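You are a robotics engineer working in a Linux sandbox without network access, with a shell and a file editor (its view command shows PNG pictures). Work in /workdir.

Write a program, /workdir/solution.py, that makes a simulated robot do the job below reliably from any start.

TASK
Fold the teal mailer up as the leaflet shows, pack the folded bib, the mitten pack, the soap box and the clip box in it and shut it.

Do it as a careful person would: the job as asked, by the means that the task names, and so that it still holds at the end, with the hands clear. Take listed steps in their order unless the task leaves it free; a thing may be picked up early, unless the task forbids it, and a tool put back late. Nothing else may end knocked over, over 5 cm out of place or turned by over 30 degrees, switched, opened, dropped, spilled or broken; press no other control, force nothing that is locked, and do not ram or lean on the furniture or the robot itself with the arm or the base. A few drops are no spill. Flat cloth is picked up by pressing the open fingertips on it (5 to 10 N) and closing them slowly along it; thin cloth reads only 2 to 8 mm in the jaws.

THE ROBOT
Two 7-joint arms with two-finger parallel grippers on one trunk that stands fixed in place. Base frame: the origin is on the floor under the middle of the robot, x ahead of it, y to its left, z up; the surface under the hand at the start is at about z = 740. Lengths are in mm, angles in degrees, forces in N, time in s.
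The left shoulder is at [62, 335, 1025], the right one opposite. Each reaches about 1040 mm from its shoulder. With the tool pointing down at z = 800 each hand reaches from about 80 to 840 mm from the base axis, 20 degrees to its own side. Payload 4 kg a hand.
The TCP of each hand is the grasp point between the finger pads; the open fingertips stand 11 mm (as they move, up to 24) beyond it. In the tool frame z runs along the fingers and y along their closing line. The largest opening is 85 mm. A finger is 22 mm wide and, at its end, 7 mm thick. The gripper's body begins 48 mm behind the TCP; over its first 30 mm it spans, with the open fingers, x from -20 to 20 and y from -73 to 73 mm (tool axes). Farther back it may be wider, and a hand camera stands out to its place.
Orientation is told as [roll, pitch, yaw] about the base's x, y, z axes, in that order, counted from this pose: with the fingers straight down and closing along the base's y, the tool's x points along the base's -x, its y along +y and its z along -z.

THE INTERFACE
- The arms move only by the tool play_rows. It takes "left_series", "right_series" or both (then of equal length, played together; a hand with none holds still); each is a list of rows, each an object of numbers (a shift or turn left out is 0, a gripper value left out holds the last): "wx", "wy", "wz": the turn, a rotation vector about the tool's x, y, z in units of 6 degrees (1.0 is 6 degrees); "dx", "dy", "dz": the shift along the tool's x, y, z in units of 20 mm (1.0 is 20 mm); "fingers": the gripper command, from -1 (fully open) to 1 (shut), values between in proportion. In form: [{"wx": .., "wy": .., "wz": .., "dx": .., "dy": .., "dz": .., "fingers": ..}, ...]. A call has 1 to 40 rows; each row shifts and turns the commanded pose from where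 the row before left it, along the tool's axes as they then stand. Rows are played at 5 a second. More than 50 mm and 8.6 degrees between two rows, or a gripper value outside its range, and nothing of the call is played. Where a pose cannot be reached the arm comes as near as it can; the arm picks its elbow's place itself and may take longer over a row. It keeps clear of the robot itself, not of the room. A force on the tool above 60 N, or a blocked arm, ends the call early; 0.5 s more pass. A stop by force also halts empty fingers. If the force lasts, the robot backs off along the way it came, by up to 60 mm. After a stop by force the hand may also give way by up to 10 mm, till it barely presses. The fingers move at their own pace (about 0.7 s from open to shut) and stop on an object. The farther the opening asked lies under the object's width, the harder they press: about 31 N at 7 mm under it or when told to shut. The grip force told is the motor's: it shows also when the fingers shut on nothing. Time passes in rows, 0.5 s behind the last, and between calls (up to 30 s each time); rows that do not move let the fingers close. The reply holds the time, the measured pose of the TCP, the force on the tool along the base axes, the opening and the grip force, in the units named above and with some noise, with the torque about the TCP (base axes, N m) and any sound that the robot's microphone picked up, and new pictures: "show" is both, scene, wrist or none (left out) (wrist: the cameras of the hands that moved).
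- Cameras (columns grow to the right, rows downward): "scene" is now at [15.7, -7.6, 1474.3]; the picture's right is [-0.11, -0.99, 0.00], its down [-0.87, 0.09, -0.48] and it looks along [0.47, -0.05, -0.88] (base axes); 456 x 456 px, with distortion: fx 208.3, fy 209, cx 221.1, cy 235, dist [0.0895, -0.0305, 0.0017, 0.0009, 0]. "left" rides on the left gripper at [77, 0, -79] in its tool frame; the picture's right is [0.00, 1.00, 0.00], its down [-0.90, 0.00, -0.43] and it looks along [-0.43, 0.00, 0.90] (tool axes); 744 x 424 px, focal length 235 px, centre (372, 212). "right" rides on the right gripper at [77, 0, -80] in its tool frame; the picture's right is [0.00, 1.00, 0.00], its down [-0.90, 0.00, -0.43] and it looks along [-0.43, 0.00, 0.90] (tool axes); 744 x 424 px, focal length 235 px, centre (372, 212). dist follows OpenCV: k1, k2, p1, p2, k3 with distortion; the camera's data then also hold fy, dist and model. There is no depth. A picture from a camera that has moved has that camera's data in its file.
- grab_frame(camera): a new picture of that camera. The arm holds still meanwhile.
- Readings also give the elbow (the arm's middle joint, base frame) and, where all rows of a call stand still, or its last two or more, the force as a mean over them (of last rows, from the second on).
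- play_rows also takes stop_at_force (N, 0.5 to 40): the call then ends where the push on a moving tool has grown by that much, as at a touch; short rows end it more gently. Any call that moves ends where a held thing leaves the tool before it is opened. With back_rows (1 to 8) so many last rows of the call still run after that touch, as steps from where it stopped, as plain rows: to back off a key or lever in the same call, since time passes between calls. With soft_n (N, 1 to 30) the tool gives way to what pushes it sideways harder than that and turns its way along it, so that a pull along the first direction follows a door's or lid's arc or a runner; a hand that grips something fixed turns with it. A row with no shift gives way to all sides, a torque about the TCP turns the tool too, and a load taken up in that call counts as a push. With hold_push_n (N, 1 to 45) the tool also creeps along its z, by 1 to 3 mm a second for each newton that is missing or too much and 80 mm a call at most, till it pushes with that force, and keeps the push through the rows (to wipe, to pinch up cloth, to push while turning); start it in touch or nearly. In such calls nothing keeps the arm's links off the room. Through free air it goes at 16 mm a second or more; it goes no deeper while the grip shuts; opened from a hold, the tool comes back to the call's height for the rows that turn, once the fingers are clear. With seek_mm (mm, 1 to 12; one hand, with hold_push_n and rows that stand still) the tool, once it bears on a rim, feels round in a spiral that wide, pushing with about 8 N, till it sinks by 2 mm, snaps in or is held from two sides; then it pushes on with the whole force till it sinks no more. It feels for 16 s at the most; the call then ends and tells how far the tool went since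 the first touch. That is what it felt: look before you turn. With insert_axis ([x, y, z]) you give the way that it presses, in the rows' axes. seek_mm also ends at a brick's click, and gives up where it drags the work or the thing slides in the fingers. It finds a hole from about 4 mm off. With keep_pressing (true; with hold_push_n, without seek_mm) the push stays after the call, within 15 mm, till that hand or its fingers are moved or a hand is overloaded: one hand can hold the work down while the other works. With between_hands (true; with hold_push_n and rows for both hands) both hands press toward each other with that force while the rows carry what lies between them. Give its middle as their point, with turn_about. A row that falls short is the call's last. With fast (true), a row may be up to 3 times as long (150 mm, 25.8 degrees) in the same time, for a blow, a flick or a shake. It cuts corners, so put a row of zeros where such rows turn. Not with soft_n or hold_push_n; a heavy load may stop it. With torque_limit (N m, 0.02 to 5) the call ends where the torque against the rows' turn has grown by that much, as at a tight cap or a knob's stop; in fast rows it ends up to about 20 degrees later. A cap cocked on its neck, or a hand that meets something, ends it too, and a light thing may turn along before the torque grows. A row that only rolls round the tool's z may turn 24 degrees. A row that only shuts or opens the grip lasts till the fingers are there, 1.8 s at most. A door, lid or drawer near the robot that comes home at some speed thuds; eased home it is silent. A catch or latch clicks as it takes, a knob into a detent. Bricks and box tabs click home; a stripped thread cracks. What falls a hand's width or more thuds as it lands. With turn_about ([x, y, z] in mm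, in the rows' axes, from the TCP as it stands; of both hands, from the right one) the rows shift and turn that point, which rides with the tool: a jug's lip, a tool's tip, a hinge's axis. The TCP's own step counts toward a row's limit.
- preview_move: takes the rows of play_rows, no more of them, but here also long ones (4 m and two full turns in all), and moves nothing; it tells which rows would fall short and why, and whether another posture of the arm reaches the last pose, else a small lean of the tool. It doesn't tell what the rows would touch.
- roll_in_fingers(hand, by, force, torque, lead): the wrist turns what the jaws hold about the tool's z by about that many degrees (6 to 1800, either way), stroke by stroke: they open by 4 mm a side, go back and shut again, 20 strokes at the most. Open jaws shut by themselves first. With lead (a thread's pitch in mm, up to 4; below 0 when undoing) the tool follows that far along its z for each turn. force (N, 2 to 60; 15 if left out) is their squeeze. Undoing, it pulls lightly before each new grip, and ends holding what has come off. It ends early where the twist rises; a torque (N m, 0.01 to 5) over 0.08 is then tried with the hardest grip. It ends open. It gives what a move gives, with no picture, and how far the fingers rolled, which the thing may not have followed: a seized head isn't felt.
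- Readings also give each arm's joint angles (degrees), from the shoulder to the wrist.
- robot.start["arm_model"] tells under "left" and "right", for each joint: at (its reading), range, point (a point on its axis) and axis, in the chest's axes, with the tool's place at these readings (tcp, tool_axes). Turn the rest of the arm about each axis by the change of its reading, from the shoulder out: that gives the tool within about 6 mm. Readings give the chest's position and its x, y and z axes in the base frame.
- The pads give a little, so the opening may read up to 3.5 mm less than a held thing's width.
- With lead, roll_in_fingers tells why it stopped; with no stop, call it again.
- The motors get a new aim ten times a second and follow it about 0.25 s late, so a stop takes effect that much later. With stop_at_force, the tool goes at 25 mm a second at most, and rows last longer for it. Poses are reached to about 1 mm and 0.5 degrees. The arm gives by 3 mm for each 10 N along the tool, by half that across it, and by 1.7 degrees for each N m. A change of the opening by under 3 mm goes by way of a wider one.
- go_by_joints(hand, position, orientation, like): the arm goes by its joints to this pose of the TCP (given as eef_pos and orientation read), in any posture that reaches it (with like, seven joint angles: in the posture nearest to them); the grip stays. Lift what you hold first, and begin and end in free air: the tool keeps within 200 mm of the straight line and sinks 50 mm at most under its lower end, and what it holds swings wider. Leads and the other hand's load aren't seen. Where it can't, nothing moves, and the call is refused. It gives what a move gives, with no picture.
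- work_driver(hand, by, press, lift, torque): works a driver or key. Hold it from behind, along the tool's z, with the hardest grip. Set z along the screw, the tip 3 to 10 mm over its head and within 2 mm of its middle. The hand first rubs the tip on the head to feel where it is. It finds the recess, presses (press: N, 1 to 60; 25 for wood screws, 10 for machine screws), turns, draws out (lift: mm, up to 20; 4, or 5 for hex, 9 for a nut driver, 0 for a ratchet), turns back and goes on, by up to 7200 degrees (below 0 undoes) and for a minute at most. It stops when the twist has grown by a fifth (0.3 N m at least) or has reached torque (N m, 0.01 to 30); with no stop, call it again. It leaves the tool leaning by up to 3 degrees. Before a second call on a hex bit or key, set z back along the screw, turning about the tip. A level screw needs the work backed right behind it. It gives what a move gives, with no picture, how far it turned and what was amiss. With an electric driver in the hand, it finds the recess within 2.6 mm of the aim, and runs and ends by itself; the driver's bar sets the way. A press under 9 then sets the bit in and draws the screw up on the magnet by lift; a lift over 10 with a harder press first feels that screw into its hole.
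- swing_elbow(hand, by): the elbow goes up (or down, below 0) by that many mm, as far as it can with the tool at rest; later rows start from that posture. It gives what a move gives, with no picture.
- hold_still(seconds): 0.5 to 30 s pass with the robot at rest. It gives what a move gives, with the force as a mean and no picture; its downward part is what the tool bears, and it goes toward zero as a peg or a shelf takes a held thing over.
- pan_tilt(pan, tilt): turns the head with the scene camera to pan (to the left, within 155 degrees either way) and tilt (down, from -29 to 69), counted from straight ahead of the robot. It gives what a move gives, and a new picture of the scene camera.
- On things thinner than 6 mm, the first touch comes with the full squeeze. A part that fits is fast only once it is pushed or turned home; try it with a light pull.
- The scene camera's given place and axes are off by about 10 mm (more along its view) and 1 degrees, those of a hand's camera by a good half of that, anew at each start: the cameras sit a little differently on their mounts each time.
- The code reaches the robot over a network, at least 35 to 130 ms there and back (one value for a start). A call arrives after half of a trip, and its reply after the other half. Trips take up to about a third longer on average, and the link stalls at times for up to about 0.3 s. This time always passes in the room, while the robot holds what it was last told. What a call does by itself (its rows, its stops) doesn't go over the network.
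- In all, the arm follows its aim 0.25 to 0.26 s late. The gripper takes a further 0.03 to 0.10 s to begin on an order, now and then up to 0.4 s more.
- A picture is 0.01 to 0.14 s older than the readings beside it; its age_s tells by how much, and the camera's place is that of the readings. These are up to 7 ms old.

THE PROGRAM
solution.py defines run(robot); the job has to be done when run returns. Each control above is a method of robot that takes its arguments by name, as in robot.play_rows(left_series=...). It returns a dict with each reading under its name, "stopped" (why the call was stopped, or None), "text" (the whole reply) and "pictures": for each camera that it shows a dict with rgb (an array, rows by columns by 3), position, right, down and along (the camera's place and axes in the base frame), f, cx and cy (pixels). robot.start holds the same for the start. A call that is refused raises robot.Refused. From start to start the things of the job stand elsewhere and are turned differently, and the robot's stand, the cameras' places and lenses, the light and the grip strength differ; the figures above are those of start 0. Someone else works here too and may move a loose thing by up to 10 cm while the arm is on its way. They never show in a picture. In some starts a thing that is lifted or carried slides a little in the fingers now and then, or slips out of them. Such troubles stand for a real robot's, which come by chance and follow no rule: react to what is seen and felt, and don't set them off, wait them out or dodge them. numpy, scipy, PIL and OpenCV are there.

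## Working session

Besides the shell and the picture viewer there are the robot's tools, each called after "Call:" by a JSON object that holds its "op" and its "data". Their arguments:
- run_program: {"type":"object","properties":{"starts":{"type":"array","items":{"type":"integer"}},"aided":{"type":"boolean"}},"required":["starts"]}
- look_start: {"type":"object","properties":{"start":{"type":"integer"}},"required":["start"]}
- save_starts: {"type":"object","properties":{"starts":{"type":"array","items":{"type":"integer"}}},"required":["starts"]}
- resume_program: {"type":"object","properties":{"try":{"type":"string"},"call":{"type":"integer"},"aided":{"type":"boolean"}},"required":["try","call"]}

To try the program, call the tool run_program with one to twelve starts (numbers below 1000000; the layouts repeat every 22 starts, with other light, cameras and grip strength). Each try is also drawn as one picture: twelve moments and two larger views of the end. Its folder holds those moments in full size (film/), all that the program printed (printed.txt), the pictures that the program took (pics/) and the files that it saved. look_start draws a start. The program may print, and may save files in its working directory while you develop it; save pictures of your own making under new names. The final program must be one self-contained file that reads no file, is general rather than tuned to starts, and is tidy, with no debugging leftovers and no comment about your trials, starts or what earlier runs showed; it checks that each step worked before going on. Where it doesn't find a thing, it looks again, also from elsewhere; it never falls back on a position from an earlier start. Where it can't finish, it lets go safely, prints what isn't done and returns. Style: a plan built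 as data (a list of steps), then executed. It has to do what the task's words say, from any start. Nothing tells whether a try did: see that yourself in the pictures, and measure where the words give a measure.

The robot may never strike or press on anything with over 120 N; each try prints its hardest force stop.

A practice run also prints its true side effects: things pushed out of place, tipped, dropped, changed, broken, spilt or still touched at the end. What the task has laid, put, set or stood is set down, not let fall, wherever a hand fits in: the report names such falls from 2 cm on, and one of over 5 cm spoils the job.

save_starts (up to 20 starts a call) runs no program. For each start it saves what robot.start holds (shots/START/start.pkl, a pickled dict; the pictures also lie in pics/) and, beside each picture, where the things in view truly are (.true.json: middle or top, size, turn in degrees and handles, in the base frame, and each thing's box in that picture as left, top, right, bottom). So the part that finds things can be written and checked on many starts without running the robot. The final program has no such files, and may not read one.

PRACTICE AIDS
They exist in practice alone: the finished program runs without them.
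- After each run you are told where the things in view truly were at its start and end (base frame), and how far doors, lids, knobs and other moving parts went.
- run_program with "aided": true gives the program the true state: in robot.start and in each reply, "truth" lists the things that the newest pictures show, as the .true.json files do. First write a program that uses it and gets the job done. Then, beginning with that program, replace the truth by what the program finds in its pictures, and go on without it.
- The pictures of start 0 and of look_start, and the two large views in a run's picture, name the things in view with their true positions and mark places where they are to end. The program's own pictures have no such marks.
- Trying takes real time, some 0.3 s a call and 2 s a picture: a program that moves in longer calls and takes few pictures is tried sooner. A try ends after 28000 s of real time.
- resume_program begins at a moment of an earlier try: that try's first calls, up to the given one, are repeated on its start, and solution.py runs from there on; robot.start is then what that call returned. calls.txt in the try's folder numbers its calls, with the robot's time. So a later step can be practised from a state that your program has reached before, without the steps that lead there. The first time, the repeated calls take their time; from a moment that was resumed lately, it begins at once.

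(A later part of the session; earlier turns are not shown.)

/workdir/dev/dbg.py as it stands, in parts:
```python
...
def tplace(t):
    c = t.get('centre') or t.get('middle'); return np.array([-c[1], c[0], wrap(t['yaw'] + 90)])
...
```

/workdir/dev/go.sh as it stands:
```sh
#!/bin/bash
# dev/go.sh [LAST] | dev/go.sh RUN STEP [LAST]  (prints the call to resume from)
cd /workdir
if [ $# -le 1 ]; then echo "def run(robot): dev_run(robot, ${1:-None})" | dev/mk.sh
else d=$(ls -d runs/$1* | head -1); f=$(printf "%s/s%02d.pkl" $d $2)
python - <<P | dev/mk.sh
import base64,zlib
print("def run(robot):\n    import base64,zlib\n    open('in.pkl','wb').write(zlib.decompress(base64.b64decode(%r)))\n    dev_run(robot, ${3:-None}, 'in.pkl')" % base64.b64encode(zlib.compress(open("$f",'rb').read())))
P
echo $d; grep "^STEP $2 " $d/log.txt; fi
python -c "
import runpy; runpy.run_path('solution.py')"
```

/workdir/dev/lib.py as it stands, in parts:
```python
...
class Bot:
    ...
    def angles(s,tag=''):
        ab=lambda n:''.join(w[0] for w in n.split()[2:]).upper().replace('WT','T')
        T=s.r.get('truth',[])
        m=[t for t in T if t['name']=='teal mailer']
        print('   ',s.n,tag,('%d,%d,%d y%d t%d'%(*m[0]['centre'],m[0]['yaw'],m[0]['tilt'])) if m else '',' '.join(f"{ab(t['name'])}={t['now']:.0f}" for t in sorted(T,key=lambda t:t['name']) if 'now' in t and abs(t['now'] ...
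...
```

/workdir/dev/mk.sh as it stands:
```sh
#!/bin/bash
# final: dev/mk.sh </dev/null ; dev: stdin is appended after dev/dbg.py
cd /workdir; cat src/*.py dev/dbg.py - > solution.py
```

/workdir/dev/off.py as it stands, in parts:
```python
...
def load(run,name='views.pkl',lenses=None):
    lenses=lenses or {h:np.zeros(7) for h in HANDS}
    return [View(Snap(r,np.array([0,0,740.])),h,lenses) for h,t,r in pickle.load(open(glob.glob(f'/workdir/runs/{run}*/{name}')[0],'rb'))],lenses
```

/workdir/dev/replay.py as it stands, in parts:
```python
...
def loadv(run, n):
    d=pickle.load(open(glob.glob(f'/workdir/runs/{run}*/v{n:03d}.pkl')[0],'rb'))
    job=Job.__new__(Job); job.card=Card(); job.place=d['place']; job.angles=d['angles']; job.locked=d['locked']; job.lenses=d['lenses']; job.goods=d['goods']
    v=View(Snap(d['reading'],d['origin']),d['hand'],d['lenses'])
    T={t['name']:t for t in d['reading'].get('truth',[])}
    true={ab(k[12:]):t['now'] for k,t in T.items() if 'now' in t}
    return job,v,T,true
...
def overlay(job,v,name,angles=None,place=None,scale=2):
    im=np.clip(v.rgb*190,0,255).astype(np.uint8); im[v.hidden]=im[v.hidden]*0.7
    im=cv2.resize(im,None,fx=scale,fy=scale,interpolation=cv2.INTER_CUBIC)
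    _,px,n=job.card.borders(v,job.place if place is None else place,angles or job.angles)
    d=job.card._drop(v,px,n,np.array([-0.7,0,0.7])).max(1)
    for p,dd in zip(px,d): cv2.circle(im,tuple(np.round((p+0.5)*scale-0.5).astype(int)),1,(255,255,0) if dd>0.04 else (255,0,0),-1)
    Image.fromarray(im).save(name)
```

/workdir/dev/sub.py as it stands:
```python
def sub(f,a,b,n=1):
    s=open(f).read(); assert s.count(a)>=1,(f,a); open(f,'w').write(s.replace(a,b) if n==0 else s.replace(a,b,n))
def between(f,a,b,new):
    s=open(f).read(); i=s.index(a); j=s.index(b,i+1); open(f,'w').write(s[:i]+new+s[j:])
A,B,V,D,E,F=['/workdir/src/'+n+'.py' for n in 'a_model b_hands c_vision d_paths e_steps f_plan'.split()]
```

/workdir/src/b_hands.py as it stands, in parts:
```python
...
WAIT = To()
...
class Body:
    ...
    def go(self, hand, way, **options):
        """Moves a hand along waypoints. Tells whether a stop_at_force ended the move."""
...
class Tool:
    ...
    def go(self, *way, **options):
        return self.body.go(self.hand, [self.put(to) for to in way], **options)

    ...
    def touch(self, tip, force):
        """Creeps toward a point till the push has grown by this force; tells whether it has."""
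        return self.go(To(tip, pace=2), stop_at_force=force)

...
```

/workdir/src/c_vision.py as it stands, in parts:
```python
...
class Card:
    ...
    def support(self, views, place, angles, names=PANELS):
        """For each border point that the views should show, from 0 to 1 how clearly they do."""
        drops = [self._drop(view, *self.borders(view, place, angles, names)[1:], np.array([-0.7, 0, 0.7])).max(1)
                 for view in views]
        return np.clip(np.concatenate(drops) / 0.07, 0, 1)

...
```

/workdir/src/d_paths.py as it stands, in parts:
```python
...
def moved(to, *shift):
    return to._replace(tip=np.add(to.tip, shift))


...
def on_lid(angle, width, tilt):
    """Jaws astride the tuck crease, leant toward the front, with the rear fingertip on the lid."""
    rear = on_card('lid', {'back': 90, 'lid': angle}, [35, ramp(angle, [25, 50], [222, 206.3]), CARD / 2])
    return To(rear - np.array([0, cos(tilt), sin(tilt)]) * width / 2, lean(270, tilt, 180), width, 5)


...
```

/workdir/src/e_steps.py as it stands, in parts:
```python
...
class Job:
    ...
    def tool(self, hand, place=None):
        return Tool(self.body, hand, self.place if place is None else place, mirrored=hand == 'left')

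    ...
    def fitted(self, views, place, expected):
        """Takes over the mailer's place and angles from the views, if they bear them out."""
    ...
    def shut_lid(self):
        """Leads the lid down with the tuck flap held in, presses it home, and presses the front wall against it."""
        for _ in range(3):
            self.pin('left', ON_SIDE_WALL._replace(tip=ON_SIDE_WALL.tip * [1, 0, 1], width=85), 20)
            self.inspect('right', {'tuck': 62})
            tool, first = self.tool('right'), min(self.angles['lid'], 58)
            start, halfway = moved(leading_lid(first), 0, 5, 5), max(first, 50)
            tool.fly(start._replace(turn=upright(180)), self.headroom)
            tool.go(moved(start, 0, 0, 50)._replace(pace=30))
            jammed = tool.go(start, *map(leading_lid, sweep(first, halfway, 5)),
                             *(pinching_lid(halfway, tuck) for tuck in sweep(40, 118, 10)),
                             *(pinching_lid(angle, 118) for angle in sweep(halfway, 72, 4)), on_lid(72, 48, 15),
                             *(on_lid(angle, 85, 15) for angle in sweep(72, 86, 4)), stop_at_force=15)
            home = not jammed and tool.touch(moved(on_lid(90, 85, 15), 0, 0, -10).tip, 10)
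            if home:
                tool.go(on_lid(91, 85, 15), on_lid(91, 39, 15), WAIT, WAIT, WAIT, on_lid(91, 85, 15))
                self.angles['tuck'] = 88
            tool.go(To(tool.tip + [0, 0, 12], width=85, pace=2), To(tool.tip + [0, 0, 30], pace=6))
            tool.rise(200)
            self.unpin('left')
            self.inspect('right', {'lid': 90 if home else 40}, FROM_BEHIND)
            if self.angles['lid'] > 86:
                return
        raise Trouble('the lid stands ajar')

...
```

```bash
cd /workdir; ls runs/065_start2; cat runs/065_start2/log.txt | cut -c1-190 | tail -80; cat dev/off.py
```

```text
calls.txt
film
film.png
in.pkl
log.txt
pics
printed.txt
s29.pkl
solution.py
v451.pkl
v460.pkl
v468.pkl
v479.pkl
v487.pkl
v498.pkl
v506.pkl
v517.pkl
STEP 29 test call 444 real 0s
445 1475s go_b l tip[137.3   0.3 288.8] F[-1.1 -0.3  0.9] w84.6 j7 -100 oF[0.6 0.1 0.1] 
446 1477s play l tip[105.9   0.4 114.6] F[ 0.1 -0.5 -0.1] w84.6 j7 -96 oF[0.7 0.2 0.5] 
447 1478s play l tip[106.5   0.4  80.3] F[-0.3 -0.3  1.2] w84.6 j7 -94 oF[-0.9  0.2  0.7] 
448 1480s play l tip[105.8   1.3  61.6] F[0.8 0.4 1.2] w84.6 j7 -95 oF[ 0.5  0.4 -0.7] stopped in row 12 (left hand): the force on the tool changed by as much as was asked; the commanded pos
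449 1482s play l tip[105.4   1.5  61. ] F[ 1.3 -2.5 21.9] w85.5 j7 -94 oF[0.3 0.3 0.3] 
450 1483s go_b r tip[170.3  36.7 290.4] F[-0.4 -0.   0.6] w85.2 j7 147 oF[-0.1 -1.4 22.1] 
   451 FIT True sup 0.91/383 [  6.1 517.7  -1.3] err[-0.9  0.7 -0.3] t0 Li=1/1 Tu=60/61 RW=94/95 LW=85/91 (2.8s)
452 1492s go_b r tip[ 35.2  22.8 289.2] F[-0.5 -0.7 -0.3] w85.2 j7 52 oF[ 1.5 -2.3 19. ] 
453 1500s play r tip[ 35.5 -56.8 106.8] F[-1.3  0.1  2.5] w86.1 j7 54 oF[ 1.9 -3.2 18.8] 
454 1502s play r tip[ 35.2 -59.7  83.3] F[1.9 1.5 4.5] w86.3 j7 54 oF[ 1.7 -2.4 19.5] 
455 1506s play r tip[ 33.8 -59.  162.7] F[-0.1  0.4  1. ] w85.3 j7 53 oF[ 3.  -1.8 18.5] 
456 1506s play r tip[ 32.6 -59.5 199.3] F[-0.1 -0.2  0.2] w85.3 j7 53 oF[ 1.6 -2.6 19.5] 
457 1508s play l tip[168.1   0.3 141.5] F[-0.1  0.  -0.4] w84.9 j7 -92 oF[ 0.1 -0.4  0.2] 
458 1510s play r tip[ 32.2 -59.4 290.5] F[-0.3 -0.4 -0.5] w85.3 j7 51 oF[-0.1  0.1  0.3] 
459 1514s go_b r tip[130.2 109.9 289. ] F[0.5 0.6 0.7] w85.3 j7 -30 oF[-0.2  0.1 -0.1] 
   460 FIT True sup 0.88/200 [  8.8 515.4  -1.7] err[ 0.8 -0.6 -0.7] t0 Li=47/45 Tu=55/56 RW=94/95 LW=86/91 (4.1s)
461 1520s play l tip[172.    4.5 288.4] F[-0.1 -0.3 -0.5] w84.9 j7 -97 oF[ 0.1 -0.5 -0.4] 
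462 1521s go_b l tip[137.1   0.3 289.1] F[ 0.5 -0.5 -0.2] w84.9 j7 -100 oF[0.1 0.5 0.9] 
463 1523s play l tip[108.2   0.2 114.8] F[ 0.3 -0.3  0. ] w84.9 j7 -97 oF[-0.5 -0.3 -0.4] 
464 1524s play l tip[106.6   2.6  78.1] F[-0.5  0.2  0. ] w84.9 j7 -95 oF[-0.4 -0.6  0.5] 
465 1527s play l tip[107.7  -1.3  63.4] F[0.2 0.3 1.3] w84.9 j7 -95 oF[ 0.1 -0.2 -0.1] stopped in row 11 (left hand): the force on the tool changed by as much as was asked; the commanded pos
466 1528s play l tip[107.   -0.6  62.8] F[ 1.7 -3.6 21. ] w85.6 j7 -94 oF[ 0.3 -0.6 -0.5] 
467 1538s go_b r tip[170.   36.5 290.7] F[0.3 0.  0.2] w85.3 j7 146 oF[ 2.  -2.2 19.3] 
   468 FIT True sup 0.90/286 [  5.9 513.5  -1.4] err[-2.1 -2.5 -0.4] t0 Li=48/45 Tu=63/56 RW=93/95 LW=87/91 (1.7s)
469 1546s go_b r tip[ 34.9 -36.7 289. ] F[-0.1 -0.3  0. ] w85.3 j7 36 oF[ 1.  -2.  19.1] 
470 1548s play r tip[ 34.9 -34.4 189.7] F[ 0.1  0.4 -0.7] w85.3 j7 42 oF[ 1.3 -2.  18.1] 
471 1557s play r tip[ 36.2 -40.8  84.8] F[-0.   0.7 -0.5] w48.4 j7 4 oF[ 1.7 -1.4 20.5] 
472 1560s play r tip[ 36.3 -62.9  58.2] F[-0.4  0.6  1. ] w85.0 j7 -4 oF[ 0.5 -1.  19.9] 
473 1562s play r tip[ 36.  -60.6  49.4] F[ 0.4  0.6 10.4] w85.9 j7 -7 oF[ 1.8  0.1 19.4] 
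474 1565s play r tip[ 37.6 -59.2  78.4] F[-0.4 -0.4  0. ] w84.8 j7 0 oF[ 1.3 -1.5 19.7] 
475 1567s play r tip[ 35.7 -57.2 199.9] F[ 1.  -0.1 -0.5] w84.8 j7 15 oF[ 1.9 -1.1 20. ] 
476 1569s play l tip[164.3   0.7 141.4] F[ 0.2 -0.6 -0.6] w84.8 j7 -91 oF[ 0.5  0.3 -0.1] 
477 1570s play r tip[ 32.5 -54.6 289.6] F[-0.8  0.1 -0.4] w84.8 j7 24 oF[-0.5 -0.6 -0.1] 
478 1575s go_b r tip[129.9 109.9 289.4] F[ 0.2  0.3 -0.2] w84.8 j7 -30 oF[0.  0.1 0.4] 
   479 FIT True sup 0.77/172 [ 10.6 517.7  -1. ] err[ 1.6 -0.3  0. ] t0 Fr=90/85 Li=69/91 Tu=62/88 RW=93/95 LW=87/91 (1.8s)
480 1578s play l tip[170.    1.2 288.1] F[-1.  -0.9 -0.1] w84.8 j7 -97 oF[ 0.4  0.  -0.7] 
481 1579s go_b l tip[137.6   0.7 289. ] F[-0.3  0.1  0.2] w84.8 j7 -102 oF[-0.4  0.6  0. ] 
482 1581s play l tip[102.7  -2.3 112.6] F[ 0.   0.1 -0.6] w84.8 j7 -98 oF[0.7 0.9 0.5] 
483 1582s play l tip[109.7   0.1  79.8] F[-0.  -0.3 -0.2] w84.8 j7 -96 oF[0.3 0.1 0.5] 
484 1585s play l tip[107.3   2.4  64. ] F[1.  1.2 0.5] w84.8 j7 -95 oF[-0.2 -0.4  0.8] stopped in row 12 (left hand): the force on the tool changed by as much as was asked; the commanded pos
485 1587s play l tip[107.    3.   63.8] F[ 1.6 -3.  20.4] w86.0 j7 -94 oF[-0.8  0.2  0.1] 
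486 1597s go_b r tip[170.5  36.8 290.5] F[-0.5  0.1  0.1] w84.8 j7 147 oF[ 0.9 -2.  19.2] 
   487 FIT True sup 0.94/197 [  6.8 516.3  -0.9] err[-2.2 -1.7  0.1] t0 Fr=90/85 Li=84/91 Tu=90/88 RW=93/95 LW=88/91 (2.2s)
488 1605s go_b r tip[ 35.1 -44.6 289.3] F[-0.1  0.2  0.3] w84.8 j7 49 oF[ 1.2 -2.9 21.4] 
489 1606s play r tip[ 36.8 -43.  175.1] F[ 0.  -0.7  0.8] w85.4 j7 55 oF[ 1.8 -2.7 19.4] 
490 1615s play r tip[ 33.5 -59.9  82.2] F[-0.6 -0.3 -0.2] w85.4 j7 26 oF[ 2.2 -2.7 20.8] 
491 1617s play r tip[ 33.7 -63.6  61.9] F[-0.3  0.5  1.4] w85.4 j7 24 oF[ 1.2 -2.6 20.6] 
492 1619s play r tip[ 33.2 -62.9  50. ] F[ 1.2 -0.3  5.7] w85.6 j7 22 oF[ 1.5 -3.  19.3] 
493 1623s play r tip[ 31.6 -61.5  83.7] F[ 0.6  0.4 -0.2] w85.2 j7 25 oF[ 0.9 -2.9 20.6] 
494 1624s play r tip[ 32.5 -63.3 201.4] F[0.1 0.2 0. ] w85.2 j7 33 oF[ 1.9 -2.  19.7] 
495 1626s play l tip[163.2   3.5 141.2] F[-0.3  0.5  0.2] w85.0 j7 -92 oF[0.2 0.2 0.6] 
496 1628s play r tip[ 30.3 -62.2 287.2] F[ 0.4  0.4 -0.2] w85.2 j7 38 oF[ 0.1 -0.2 -1. ] 
497 1632s go_b r tip[129.8 110.6 288.3] F[-0.1  0.3 -0.9] w85.2 j7 -30 oF[-0.1 -0.7  0.1] 
   498 FIT True sup 0.72/164 [ 10.7 518.2  -1. ] err[ 1.7 -0.8 -0. ] t0 Fr=90/85 Li=66/91 Tu=90/88 RW=93/95 LW=88/91 (2.1s)
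499 1636s play l tip[169.4  -1.3 291.3] F[ 0.6 -0.4  0.1] w85.0 j7 -98 oF[-0.1 -0.  -0.3] 
500 1636s go_b l tip[137.1   0.2 288.5] F[-0.1 -1.1  0.6] w85.0 j7 -102 oF[ 1.1 -0.4 -0.9] 
501 1638s play l tip[106.7   1.4 114.7] F[ 0.4 -0.8  0.5] w85.0 j7 -98 oF[ 0.2 -0.2 -0.3] 
502 1639s play l tip[105.7   1.5  77.7] F[0.1 0.8 1.1] w85.0 j7 -96 oF[-0.2 -0.5  0.8] 
503 1642s play l tip[107.7  -0.2  63.5] F[ 0.8 -0.3  1.7] w85.0 j7 -95 oF[ 0.1 -0.4  0.3] stopped in row 11 (left hand): the force on the tool changed by as much as was asked; the commanded 
504 1644s play l tip[107.9   1.   62.6] F[ 1.2 -3.1 20. ] w86.0 j7 -94 oF[-0.5  0.4  0.3] 
505 1654s go_b r tip[170.6  36.7 290.1] F[ 0.2 -0.5 -0.3] w85.2 j7 147 oF[ 1.5 -1.9 20.7] 
   506 FIT True sup 0.87/146 [ 11.1 516.2  -1.1] err[ 2.1 -2.8 -0.1] t0 Fr=90/85 Li=82/91 Tu=90/88 RW=93/95 LW=88/91 (2.3s)
507 1662s go_b r tip[ 35.1 -44.3 288.4] F[-0.4 -0.5 -0.6] w85.2 j7 49 oF[ 1.  -1.8 19. ] 
508 1663s play r tip[ 32.5 -45.6 177.2] F[-0.4  1.4 -0.2] w85.2 j7 54 oF[ 1.4 -2.3 20.6] 
509 1672s play r tip[ 35.  -59.7  79. ] F[-1.4  0.9  0.4] w85.2 j7 25 oF[ 2.9 -2.3 19. ] 
510 1674s play r tip[ 34.  -62.2  58.8] F[-0.1 -0.  -0.7] w85.2 j7 23 oF[ 1.6 -2.  18.5] 
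511 1676s play r tip[ 34.1 -61.6  49.8] F[ 0.2 -0.3  7.9] w85.5 j7 21 oF[ 2.1 -2.2 19.2] 
512 1679s play r tip[ 33.7 -60.4  79.3] F[0.1 0.1 0. ] w85.5 j7 25 oF[ 2.4 -2.2 18.4] 
513 1681s play r tip[ 37.2 -59.  199.9] F[ 0.6 -0.1 -0.8] w85.5 j7 34 oF[ 3.3 -2.  19.4] 
514 1683s play l tip[168.3   1.1 142.1] F[ 0.1 -0.5  0.1] w84.7 j7 -92 oF[ 0.5  0.  -0.2] 
515 1684s play r tip[ 34.6 -60.  291.1] F[-0.2  0.8 -0.3] w85.5 j7 39 oF[ 0.5  0.8 -0.5] 
516 1688s go_b r tip[130.2 110.1 288.2] F[-0.2  0.3  0. ] w85.5 j7 -29 oF[ 0.1 -0.2  0.9] 
   517 FIT True sup 0.72/166 [ 12.2 517.9  -1.5] err[ 2.2 -0.1 -0.5] t0 Fr=90/85 Li=67/91 Tu=90/88 RW=93/95 LW=88/91 (2.5s)
TROUBLE the lid stands ajar
import glob, json, sys, time
for f in sorted(glob.glob('/workdir/src/*.py')): exec(open(f).read())
exec(open('/workdir/dev/dbg.py').read())
from PIL import Image
def truth(start):
    T={}
    for f in glob.glob(f'/workdir/shots/{start%22}/pics/*.true.json'):
        d=json.load(open(f)); d=d['things'] if isinstance(d,dict) and 'things' in d else d
        for t in d: T[t['name']]=t
    return T
def load(run,name='views.pkl',lenses=None):
    lenses=lenses or {h:np.zeros(7) for h in HANDS}
    return [View(Snap(r,np.array([0,0,740.])),h,lenses) for h,t,r in pickle.load(open(glob.glob(f'/workdir/runs/{run}*/{name}')[0],'rb'))],lenses
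```

```bash
cd /workdir; cat > /tmp/a.py <<'E'
exec(open('/workdir/dev/replay.py').read())
ims=[]
for n in (479,498,517):
    job,v,T,true=loadv('065_start2',n)
    print(n, job.place, tplace(T['teal mailer']), {k:round(a) for k,a in job.angles.items()}, true)
    ang={**job.angles,'lid':90,'tuck':88}
    names=['lid','tuck','left wing','right wing']
    for pl in (job.place, tplace(T['teal mailer'])):
        print([ (a,round(float((job.card.support([v],pl,{**ang,'lid':a},names)-0.3).sum()),1)) for a in range(60,100,3)])
    overlay(job,v,f'/tmp/o{n}.png',angles=ang,scale=2)
    ims.append(Image.open(f'/tmp/o{n}.png').crop((400,200,1100,700)))
W=Image.new('RGB',(1400,1000))
for i,im in enumerate(ims): W.paste(im,(700*(i%2),500*(i//2)))
W.save('/tmp/w.png')
E
python /tmp/a.py
```

```text
479 [  5.9 513.5  -1.4] [  9. 518.  -1.] {'back': 90, 'front': 90, 'left back ear': 90, 'right back ear': 90, 'left front ear': 90, 'right front ear': 90, 'right outer': 90, 'left outer': 90, 'left top': 90, 'left inner': 90, 'lid': 48, 'right top': 90, 'right inner': 90, 'left wing': 87, 'right wing': 93, 'tuck': 63} {'left top': 91.6, 'left outer': 89.6, 'left wing': 90.9, 'left inner': 87.7, 'lid': 91.4, 'tuck': 88.0, 'front': 84.8, 'back': 90.8, 'right top': 91.3, 'right wing': 95.3}
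[(60, -6.4), (63, -7.9), (66, -7.5), (69, -6.4), (72, -7.9), (75, -7.8), (78, -7.4), (81, -11.9), (84, -10.2), (87, -11.5), (90, 20.3), (93, 1.1), (96, 0.1), (99, 0.1)]
[(60, -5.6), (63, -3.8), (66, -3.8), (69, -3.9), (72, -7.0), (75, -7.4), (78, -7.0), (81, -12.0), (84, -12.5), (87, 26.0), (90, 30.7), (93, 1.3), (96, 0.7), (99, 0.7)]
498 [  6.8 516.3  -0.9] [  9. 519.  -1.] {'back': 90, 'front': 90, 'left back ear': 90, 'right back ear': 90, 'left front ear': 90, 'right front ear': 90, 'right outer': 90, 'left outer': 90, 'left top': 90, 'left inner': 90, 'lid': 84, 'right top': 90, 'right inner': 90, 'left wing': 88, 'right wing': 93, 'tuck': 90} {'left top': 91.5, 'left outer': 89.6, 'left wing': 90.9, 'left inner': 87.9, 'lid': 91.4, 'back': 90.8, 'tuck': 88.0, 'front': 84.8, 'right top': 91.2, 'right wing': 95.3}
[(60, -8.1), (63, -6.6), (66, -6.1), (69, -5.6), (72, -7.8), (75, -8.1), (78, -7.8), (81, -13.5), (84, -13.2), (87, 3.4), (90, 27.3), (93, 0.7), (96, -0.1), (99, -0.0)]
[(60, -5.2), (63, -4.1), (66, -4.5), (69, -5.6), (72, -8.1), (75, -8.0), (78, -7.7), (81, -13.9), (84, -11.4), (87, 26.5), (90, 30.7), (93, 1.2), (96, 0.7), (99, 0.7)]
517 [ 11.1 516.2  -1.1] [ 10. 518.  -1.] {'back': 90, 'front': 90, 'left back ear': 90, 'right back ear': 90, 'left front ear': 90, 'right front ear': 90, 'right outer': 90, 'left outer': 90, 'left top': 90, 'left inner': 90, 'lid': 82, 'right top': 90, 'right inner': 90, 'left wing': 88, 'right wing': 93, 'tuck': 90} {'left top': 91.3, 'left outer': 89.6, 'left wing': 90.9, 'left inner': 88.1, 'lid': 91.4, 'tuck': 88.0, 'back': 90.8, 'front': 84.8, 'right top': 91.2, 'right wing': 95.2}
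[(60, -4.5), (63, -3.6), (66, -3.6), (69, -4.0), (72, -6.5), (75, -7.3), (78, -7.2), (81, -10.4), (84, -11.5), (87, 7.3), (90, 29.8), (93, 1.9), (96, 1.2), (99, 1.2)]
[(60, -6.9), (63, -4.7), (66, -4.1), (69, -3.9), (72, -6.3), (75, -7.1), (78, -6.7), (81, -11.5), (84, -12.5), (87, 26.5), (90, 29.0), (93, 0.8), (96, 0.4), (99, 0.4)]
```

View /tmp/w.png

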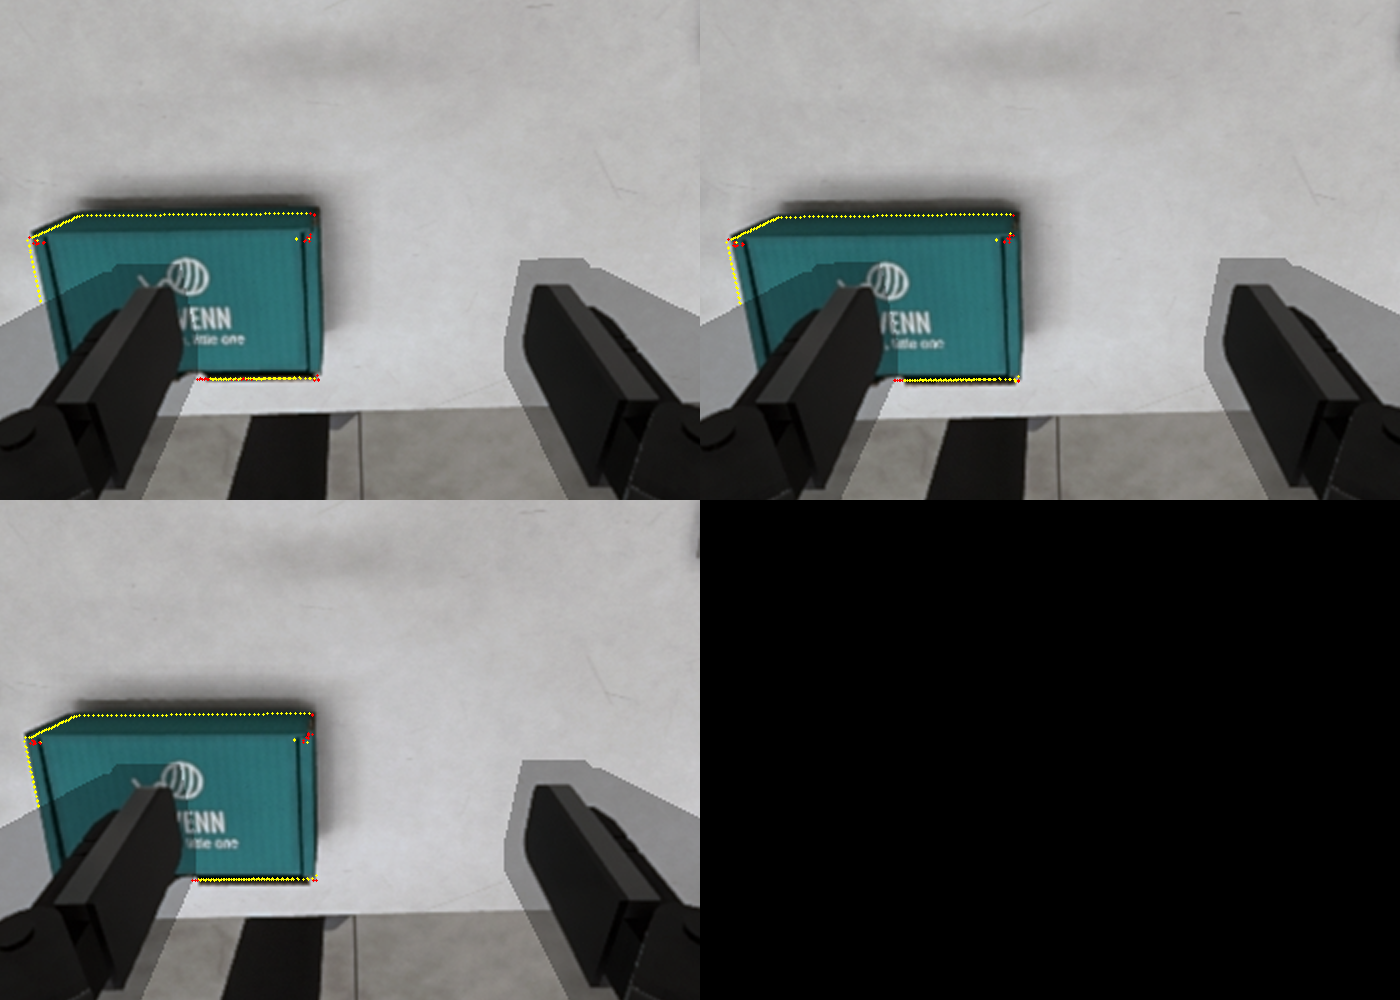

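```bash
cd /workdir; cat > /tmp/p.py <<'E'
exec(open('/workdir/dev/sub.py').read())
sub(E,"""            home = not jammed and tool.touch(moved(on_lid(90, 85, 15), 0, 0, -10).tip, 10)
            if home:
                tool.go(on_lid(91, 85, 15), on_lid(91, 39, 15), WAIT, WAIT, WAIT, on_lid(91, 85, 15))
                self.angles['tuck'] = 88
""","""            if not jammed and tool.touch(moved(on_lid(90, 85, 15), 0, 0, -20).tip, 10):
                tool.go(on_lid(91, 85, 15), on_lid(91, 39, 15), WAIT, WAIT, WAIT, on_lid(91, 85, 15))
""")
sub(E,"{'lid': 90 if home else 40}","{'lid': 90}")
E
python /tmp/p.py; cat > /tmp/a.py <<'E'
exec(open('/workdir/dev/replay.py').read())
import os
for run,n in [('065_start2',460),('065_start2',479),('065_start2',498),('065_start2',517)]+[(r,int(sorted(glob.glob(f'/workdir/runs/{r}/v*.pkl'))[-1][-7:-4])) for r in ('058_start0','058_start2','058_start15','058_start8','058_start9','058_start12','063_start2','061_start2','059_start2')]:
    job,v,T,true=loadv(run,n)
    job.angles['tuck']=62
    ok=job.fitted([v],job.place,{'lid':90})
    print(run,n,ok,round(job.angles['lid']),true.get('lid'),true.get('front'))
E
python /tmp/a.py; ls shots/3/pics; python - <<'E'
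import json,glob
T={}
for f in glob.glob('/workdir/shots/3/pics/*.true.json'):
    d=json.load(open(f)); d=d['things'] if isinstance(d,dict) and 'things' in d else d
    for t in d: T[t['name']]=t
for n,t in T.items():
    if 'now' not in t: print({k:v for k,v in t.items() if k!='box'})
E
```

```text
065_start2 460 True 49 45.2 89.0
065_start2 479 True 91 91.4 84.8
065_start2 498 True 91 91.4 84.8
065_start2 517 True 92 91.4 84.8
058_start0 469 True 92 91.0 89.1
058_start2 509 True 57 53.7 91.2
058_start15 493 True 57 53.8 91.2
058_start8 481 True 91 91.0 85.0
058_start9 454 True 90 91.0 84.8
058_start12 501 True 92 91.0 84.7
063_start2 451 True 1 0.6 89.2
061_start2 451 True 1 0.6 89.2
059_start2 452 True 1 0.6 89.2
000_left.json
000_left.png
000_left.true.json
000_right.json
000_right.png
000_right.true.json
000_scene.json
000_scene.png
000_scene.true.json
{'name': 'teal mailer', 'centre': [507.0, -370.0, 741.0], 'size': [206.0, 121.0, 3.0], 'yaw': -140.0, 'tilt': 0, 'foot_top_z': [740.0, 743.0]}
{'name': 'folded bib', 'centre': [701.0, -105.0, 748.0], 'size': [76.0, 44.0, 17.0], 'yaw': -30.0, 'tilt': 0, 'foot_top_z': [740.0, 757.0]}
{'name': 'teal mailer inside', 'top': [510.0, -373.0, 743.0], 'size': [162.0, 94.0], 'yaw': -140.0}
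{'name': 'mitten pack', 'centre': [888.0, -422.0, 748.0], 'size': [70.0, 42.0, 17.0], 'yaw': 55.0, 'tilt': 0, 'foot_top_z': [740.0, 757.0]}
{'name': 'clip box', 'centre': [278.0, -568.0, 748.0], 'size': [66.0, 36.0, 17.0], 'yaw': 51.0, 'tilt': 0, 'foot_top_z': [740.0, 757.0]}
```

View /workdir/shots/3/pics/000_scene.png

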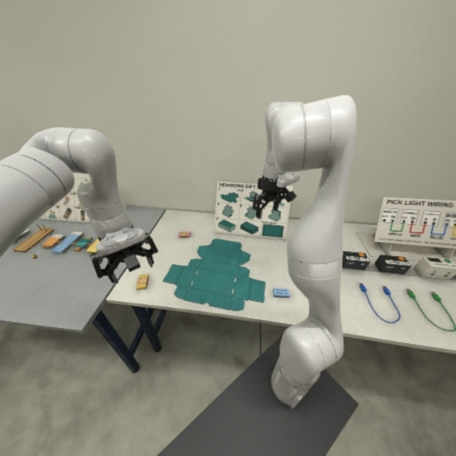

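```bash
cd /workdir; dev/go.sh
```

```text
(no output)
```

Call:
{"op": "run_program", "data": {"starts": [43,23,26,28,29,24,37,35,27,32,33,40], "aided": true}}

```text
start 43: the program ran to its end; ended at 1559 s after 462 calls; force stops 0; side effects: none; picture: runs/067_start43/film.png
truly, at the start (base frame, mm): teal mailer middle [506.0, -135.0, 741.0], turned -82.0 degrees; folded bib middle [402.0, 174.0, 748.0], turned -82.0 degrees; teal mailer inside top [510.0, -134.0, 743.0], turned -82.0 degrees; mitten pack middle [562.0, 287.0, 748.0], turned 49.0 degrees; soap box middle [472.0, -468.0, 749.0], turned -4.0 degrees; clip box middle [672.0, -353.0, 748.0], turned -4.0 degrees; teal mailer left inner wall middle [478.0, 67.0, 741.0], turned to 0.0 degrees (shut 90.0, open 0.0); teal mailer left wall top middle [482.0, 33.0, 741.0], turned to 0.0 degrees (shut 90.0, open 0.0); teal mailer left back ear middle [578.0, 4.0, 741.0], turned to 0.0 degrees (shut 90.0, open 0.0); teal mailer left outer wall middle [487.0, -1.0, 741.0], turned to -0.0 degrees (shut 90.0, open 0.0); teal mailer left lid wing middle [672.0, 5.0, 741.0], turned to 0.0 degrees (shut 90.0, open 0.0); teal mailer left front ear middle [399.0, -22.0, 741.0], turned to -0.0 degrees (shut 90.0, open 0.0); teal mailer right front ear middle [434.0, -273.0, 741.0], turned to -0.0 degrees (shut 90.0, open 0.0); teal mailer right wall top middle [530.0, -303.0, 741.0], turned to 0.0 degrees (shut 90.0, open 0.0); teal mailer right outer wall middle [525.0, -268.0, 741.0], turned to -0.0 degrees (shut 90.0, open 0.0); teal mailer right inner wall middle [535.0, -337.0, 741.0], turned to 0.0 degrees (shut 90.0, open 0.0)
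truly, at the end (base frame, mm): teal mailer middle [516.0, -33.0, 741.0], turned -93.0 degrees; folded bib middle [528.0, 25.0, 751.0], turned 173.0 degrees; teal mailer inside top [520.0, -33.0, 743.0], turned -93.0 degrees; mitten pack middle [523.0, -97.0, 751.0], turned 0.0 degrees; soap box middle [544.0, -33.0, 752.0], turned 86.0 degrees; clip box middle [499.0, -32.0, 751.0], turned 86.0 degrees; teal mailer left wall top middle [521.0, 67.0, 804.0], turned to 91.6 degrees (shut 90.0, open 0.0); teal mailer right wall top middle [510.0, -133.0, 805.0], turned to 86.1 degrees (shut 90.0, open 0.0); teal mailer left outer wall middle [522.0, 70.0, 773.0], turned to 89.6 degrees (shut 90.0, open 0.0); teal mailer right outer wall middle [510.0, -136.0, 773.0], turned to 89.6 degrees (shut 90.0, open 0.0); teal mailer left lid wing middle [521.0, 57.0, 779.0], turned to 93.4 degrees (shut 90.0, open 0.0); teal mailer right inner wall middle [510.0, -129.0, 774.0], turned to 93.2 degrees (shut 90.0, open 0.0); teal mailer right lid wing middle [511.0, -123.0, 779.0], turned to 94.7 degrees (shut 90.0, open 0.0); teal mailer right front ear middle [476.0, -131.0, 772.0], turned to 89.5 degrees (shut 90.0, open 0.0); teal mailer lid middle [516.0, -33.0, 802.0], turned to 91.0 degrees (shut 90.0, open 0.0); teal mailer back wall middle [575.0, -37.0, 773.0], turned to 91.2 degrees (shut 90.0, open 0.0)
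truly, parts that move: teal mailer left inner wall turns from 90 (shut) to 0 (open) degrees: 0 at the start, 0 to 110.1 on the way, 87.7 at the end; teal mailer left wall top turns from 90 (shut) to 0 (open) degrees: 0 at the start, -0.5 to 99.4 on the way, 91.6 at the end; teal mailer left back ear turns from 90 (shut) to 0 (open) degrees: 0 at the start, -46.7 to 141.7 on the way, 89.5 at the end; teal mailer left outer wall turns from 90 (shut) to 0 (open) degrees: -0 at the start, -0 to 90.4 on the way, 89.6 at the end; teal mailer left lid wing turns from 90 (shut) to 0 (open) degrees: 0 at the start, 0 to 159.1 on the way, 93.4 at the end; teal mailer left front ear turns from 90 (shut) to 0 (open) degrees: -0 at the start, -0 to 151.2 on the way, 89.5 at the end; teal mailer right front ear turns from 90 (shut) to 0 (open) degrees: -0 at the start, -0 to 152.6 on the way, 89.5 at the end; teal mailer right wall top turns from 90 (shut) to 0 (open) degrees: 0 at the start, -0.1 to 99.2 on the way, 86.1 at the end
done 2027s

start 23: the program ran to its end; ended at 1514 s after 452 calls; force stops 0; side effects: none; picture: runs/067_start23/film.png
truly, at the start (base frame, mm): teal mailer middle [592.0, -10.0, 741.0], turned -126.0 degrees; folded bib middle [777.0, 321.0, 748.0], turned -109.0 degrees; teal mailer inside top [596.0, -13.0, 743.0], turned -126.0 degrees; mitten pack middle [556.0, 374.0, 748.0], turned -51.0 degrees; soap box middle [564.0, -260.0, 749.0], turned -29.0 degrees; clip box middle [558.0, -345.0, 748.0], turned -23.0 degrees; teal mailer right inner wall middle [474.0, -176.0, 741.0], turned to 0.0 degrees (shut 90.0, open 0.0); teal mailer right wall top middle [494.0, -148.0, 741.0], turned to 0.0 degrees (shut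 90.0, open 0.0); teal mailer right outer wall middle [514.0, -120.0, 741.0], turned to -0.0 degrees (shut 90.0, open 0.0); teal mailer right back ear middle [592.0, -166.0, 741.0], turned to 0.0 degrees (shut 90.0, open 0.0); teal mailer right front ear middle [445.0, -61.0, 741.0], turned to -0.0 degrees (shut 90.0, open 0.0); teal mailer right lid wing middle [674.0, -211.0, 741.0], turned to 0.0 degrees (shut 90.0, open 0.0); teal mailer back wall middle [667.0, -64.0, 741.0], turned to -0.0 degrees (shut 90.0, open 0.0); teal mailer front wall middle [518.0, 43.0, 741.0], turned to 0.0 degrees (shut 90.0, open 0.0); teal mailer left front ear middle [592.0, 146.0, 741.0], turned to -0.0 degrees (shut 90.0, open 0.0); teal mailer lid middle [741.0, -116.0, 741.0], turned to -0.0 degrees (shut 90.0, open 0.0)
truly, at the end (base frame, mm): teal mailer middle [519.0, 35.0, 741.0], turned -88.0 degrees; folded bib middle [524.0, 96.0, 751.0], turned -177.0 degrees; teal mailer inside top [523.0, 35.0, 743.0], turned -88.0 degrees; mitten pack middle [534.0, -27.0, 751.0], turned -174.0 degrees; soap box middle [545.0, 36.0, 752.0], turned 92.0 degrees; clip box middle [502.0, 35.0, 751.0], turned 92.0 degrees; teal mailer left wall top middle [515.0, 135.0, 804.0], turned to 91.2 degrees (shut 90.0, open 0.0); teal mailer right wall top middle [523.0, -66.0, 805.0], turned to 89.7 degrees (shut 90.0, open 0.0); teal mailer left outer wall middle [515.0, 138.0, 773.0], turned to 89.6 degrees (shut 90.0, open 0.0); teal mailer right outer wall middle [523.0, -69.0, 773.0], turned to 89.6 degrees (shut 90.0, open 0.0); teal mailer left lid wing middle [516.0, 125.0, 779.0], turned to 94.0 degrees (shut 90.0, open 0.0); teal mailer right front ear middle [488.0, -67.0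, 773.0], turned to 89.5 degrees (shut 90.0, open 0.0); teal mailer right lid wing middle [523.0, -56.0, 779.0], turned to 94.2 degrees (shut 90.0, open 0.0); teal mailer right inner wall middle [523.0, -62.0, 774.0], turned to 89.6 degrees (shut 90.0, open 0.0); teal mailer lid middle [520.0, 35.0, 802.0], turned to 90.9 degrees (shut 90.0, open 0.0); teal mailer tuck flap middle [461.0, 32.0, 772.0], turned to 88.6 degrees (shut 90.0, open 0.0)
truly, parts that move: teal mailer right inner wall turns from 90 (shut) to 0 (open) degrees: 0 at the start, 0 to 109.3 on the way, 89.6 at the end; teal mailer right wall top turns from 90 (shut) to 0 (open) degrees: 0 at the start, 0 to 99.2 on the way, 89.7 at the end; teal mailer right outer wall turns from 90 (shut) to 0 (open) degrees: -0 at the start, -0 to 90.3 on the way, 89.6 at the end; teal mailer right back ear turns from 90 (shut) to 0 (open) degrees: 0 at the start, -37.5 to 150.5 on the way, 89.5 at the end; teal mailer right front ear turns from 90 (shut) to 0 (open) degrees: -0 at the start, -0 to 152.8 on the way, 89.5 at the end; teal mailer right lid wing turns from 90 (shut) to 0 (open) degrees: 0 at the start, 0 to 158.1 on the way, 94.2 at the end; teal mailer back wall turns from 90 (shut) to 0 (open) degrees: -0 at the start, -0 to 150.2 on the way, 91.2 at the end; teal mailer front wall turns from 90 (shut) to 0 (open) degrees: 0 at the start, 0 to 89.7 on the way, 86.4 at the end
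done 2028s

start 26: the program ran to its end; ended at 1822 s after 589 calls; force stops 0; side effects: none; picture: runs/067_start26/film.png
truly, at the start (base frame, mm): teal mailer middle [521.0, 4.0, 741.0], turned -104.0 degrees; folded bib middle [800.0, 197.0, 748.0], turned 98.0 degrees; teal mailer inside top [524.0, 3.0, 743.0], turned -104.0 degrees; mitten pack middle [625.0, 332.0, 748.0], turned -22.0 degrees; soap box middle [503.0, -457.0, 749.0], turned -31.0 degrees; clip box middle [572.0, -364.0, 748.0], turned 160.0 degrees; teal mailer left wall top middle [563.0, 168.0, 741.0], turned to 0.0 degrees (shut 90.0, open 0.0); teal mailer left front ear middle [464.0, 149.0, 741.0], turned to -0.0 degrees (shut 90.0, open 0.0); teal mailer left outer wall middle [554.0, 134.0, 741.0], turned to -0.0 degrees (shut 90.0, open 0.0); teal mailer left inner wall middle [572.0, 201.0, 741.0], turned to 0.0 degrees (shut 90.0, open 0.0); teal mailer left back ear middle [640.0, 104.0, 741.0], turned to 0.0 degrees (shut 90.0, open 0.0); teal mailer front wall middle [432.0, 27.0, 741.0], turned to 0.0 degrees (shut 90.0, open 0.0); teal mailer right inner wall middle [470.0, -194.0, 741.0], turned to 0.0 degrees (shut 90.0, open 0.0); teal mailer right wall top middle [478.0, -161.0, 741.0], turned to 0.0 degrees (shut 90.0, open 0.0); teal mailer right outer wall middle [487.0, -127.0, 741.0], turned to -0.0 degrees (shut 90.0, open 0.0); teal mailer back wall middle [610.0, -19.0, 741.0], turned to -0.0 degrees (shut 90.0, open 0.0)
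truly, at the end (base frame, mm): teal mailer middle [516.0, -9.0, 741.0], turned -92.0 degrees; folded bib middle [527.0, 52.0, 751.0], turned -5.0 degrees; teal mailer inside top [520.0, -9.0, 743.0], turned -92.0 degrees; mitten pack middle [524.0, -70.0, 751.0], turned 179.0 degrees; soap box middle [545.0, -9.0, 752.0], turned 88.0 degrees; clip box middle [498.0, -6.0, 751.0], turned -92.0 degrees; teal mailer left wall top middle [520.0, 91.0, 804.0], turned to 90.6 degrees (shut 90.0, open 0.0); teal mailer right wall top middle [513.0, -109.0, 804.0], turned to 92.0 degrees (shut 90.0, open 0.0); teal mailer left outer wall middle [520.0, 94.0, 773.0], turned to 89.6 degrees (shut 90.0, open 0.0); teal mailer right outer wall middle [513.0, -113.0, 773.0], turned to 89.6 degrees (shut 90.0, open 0.0); teal mailer left lid wing middle [520.0, 83.0, 779.0], turned to 89.9 degrees (shut 90.0, open 0.0); teal mailer left inner wall middle [519.0, 87.0, 773.0], turned to 88.7 degrees (shut 90.0, open 0.0); teal mailer right lid wing middle [514.0, -99.0, 779.0], turned to 93.8 degrees (shut 90.0, open 0.0); teal mailer right front ear middle [479.0, -108.0, 773.0], turned to 89.5 degrees (shut 90.0, open 0.0); teal mailer right inner wall middle [513.0, -105.0, 773.0], turned to 87.3 degrees (shut 90.0, open 0.0); teal mailer lid middle [517.0, -9.0, 802.0], turned to 90.9 degrees (shut 90.0, open 0.0)
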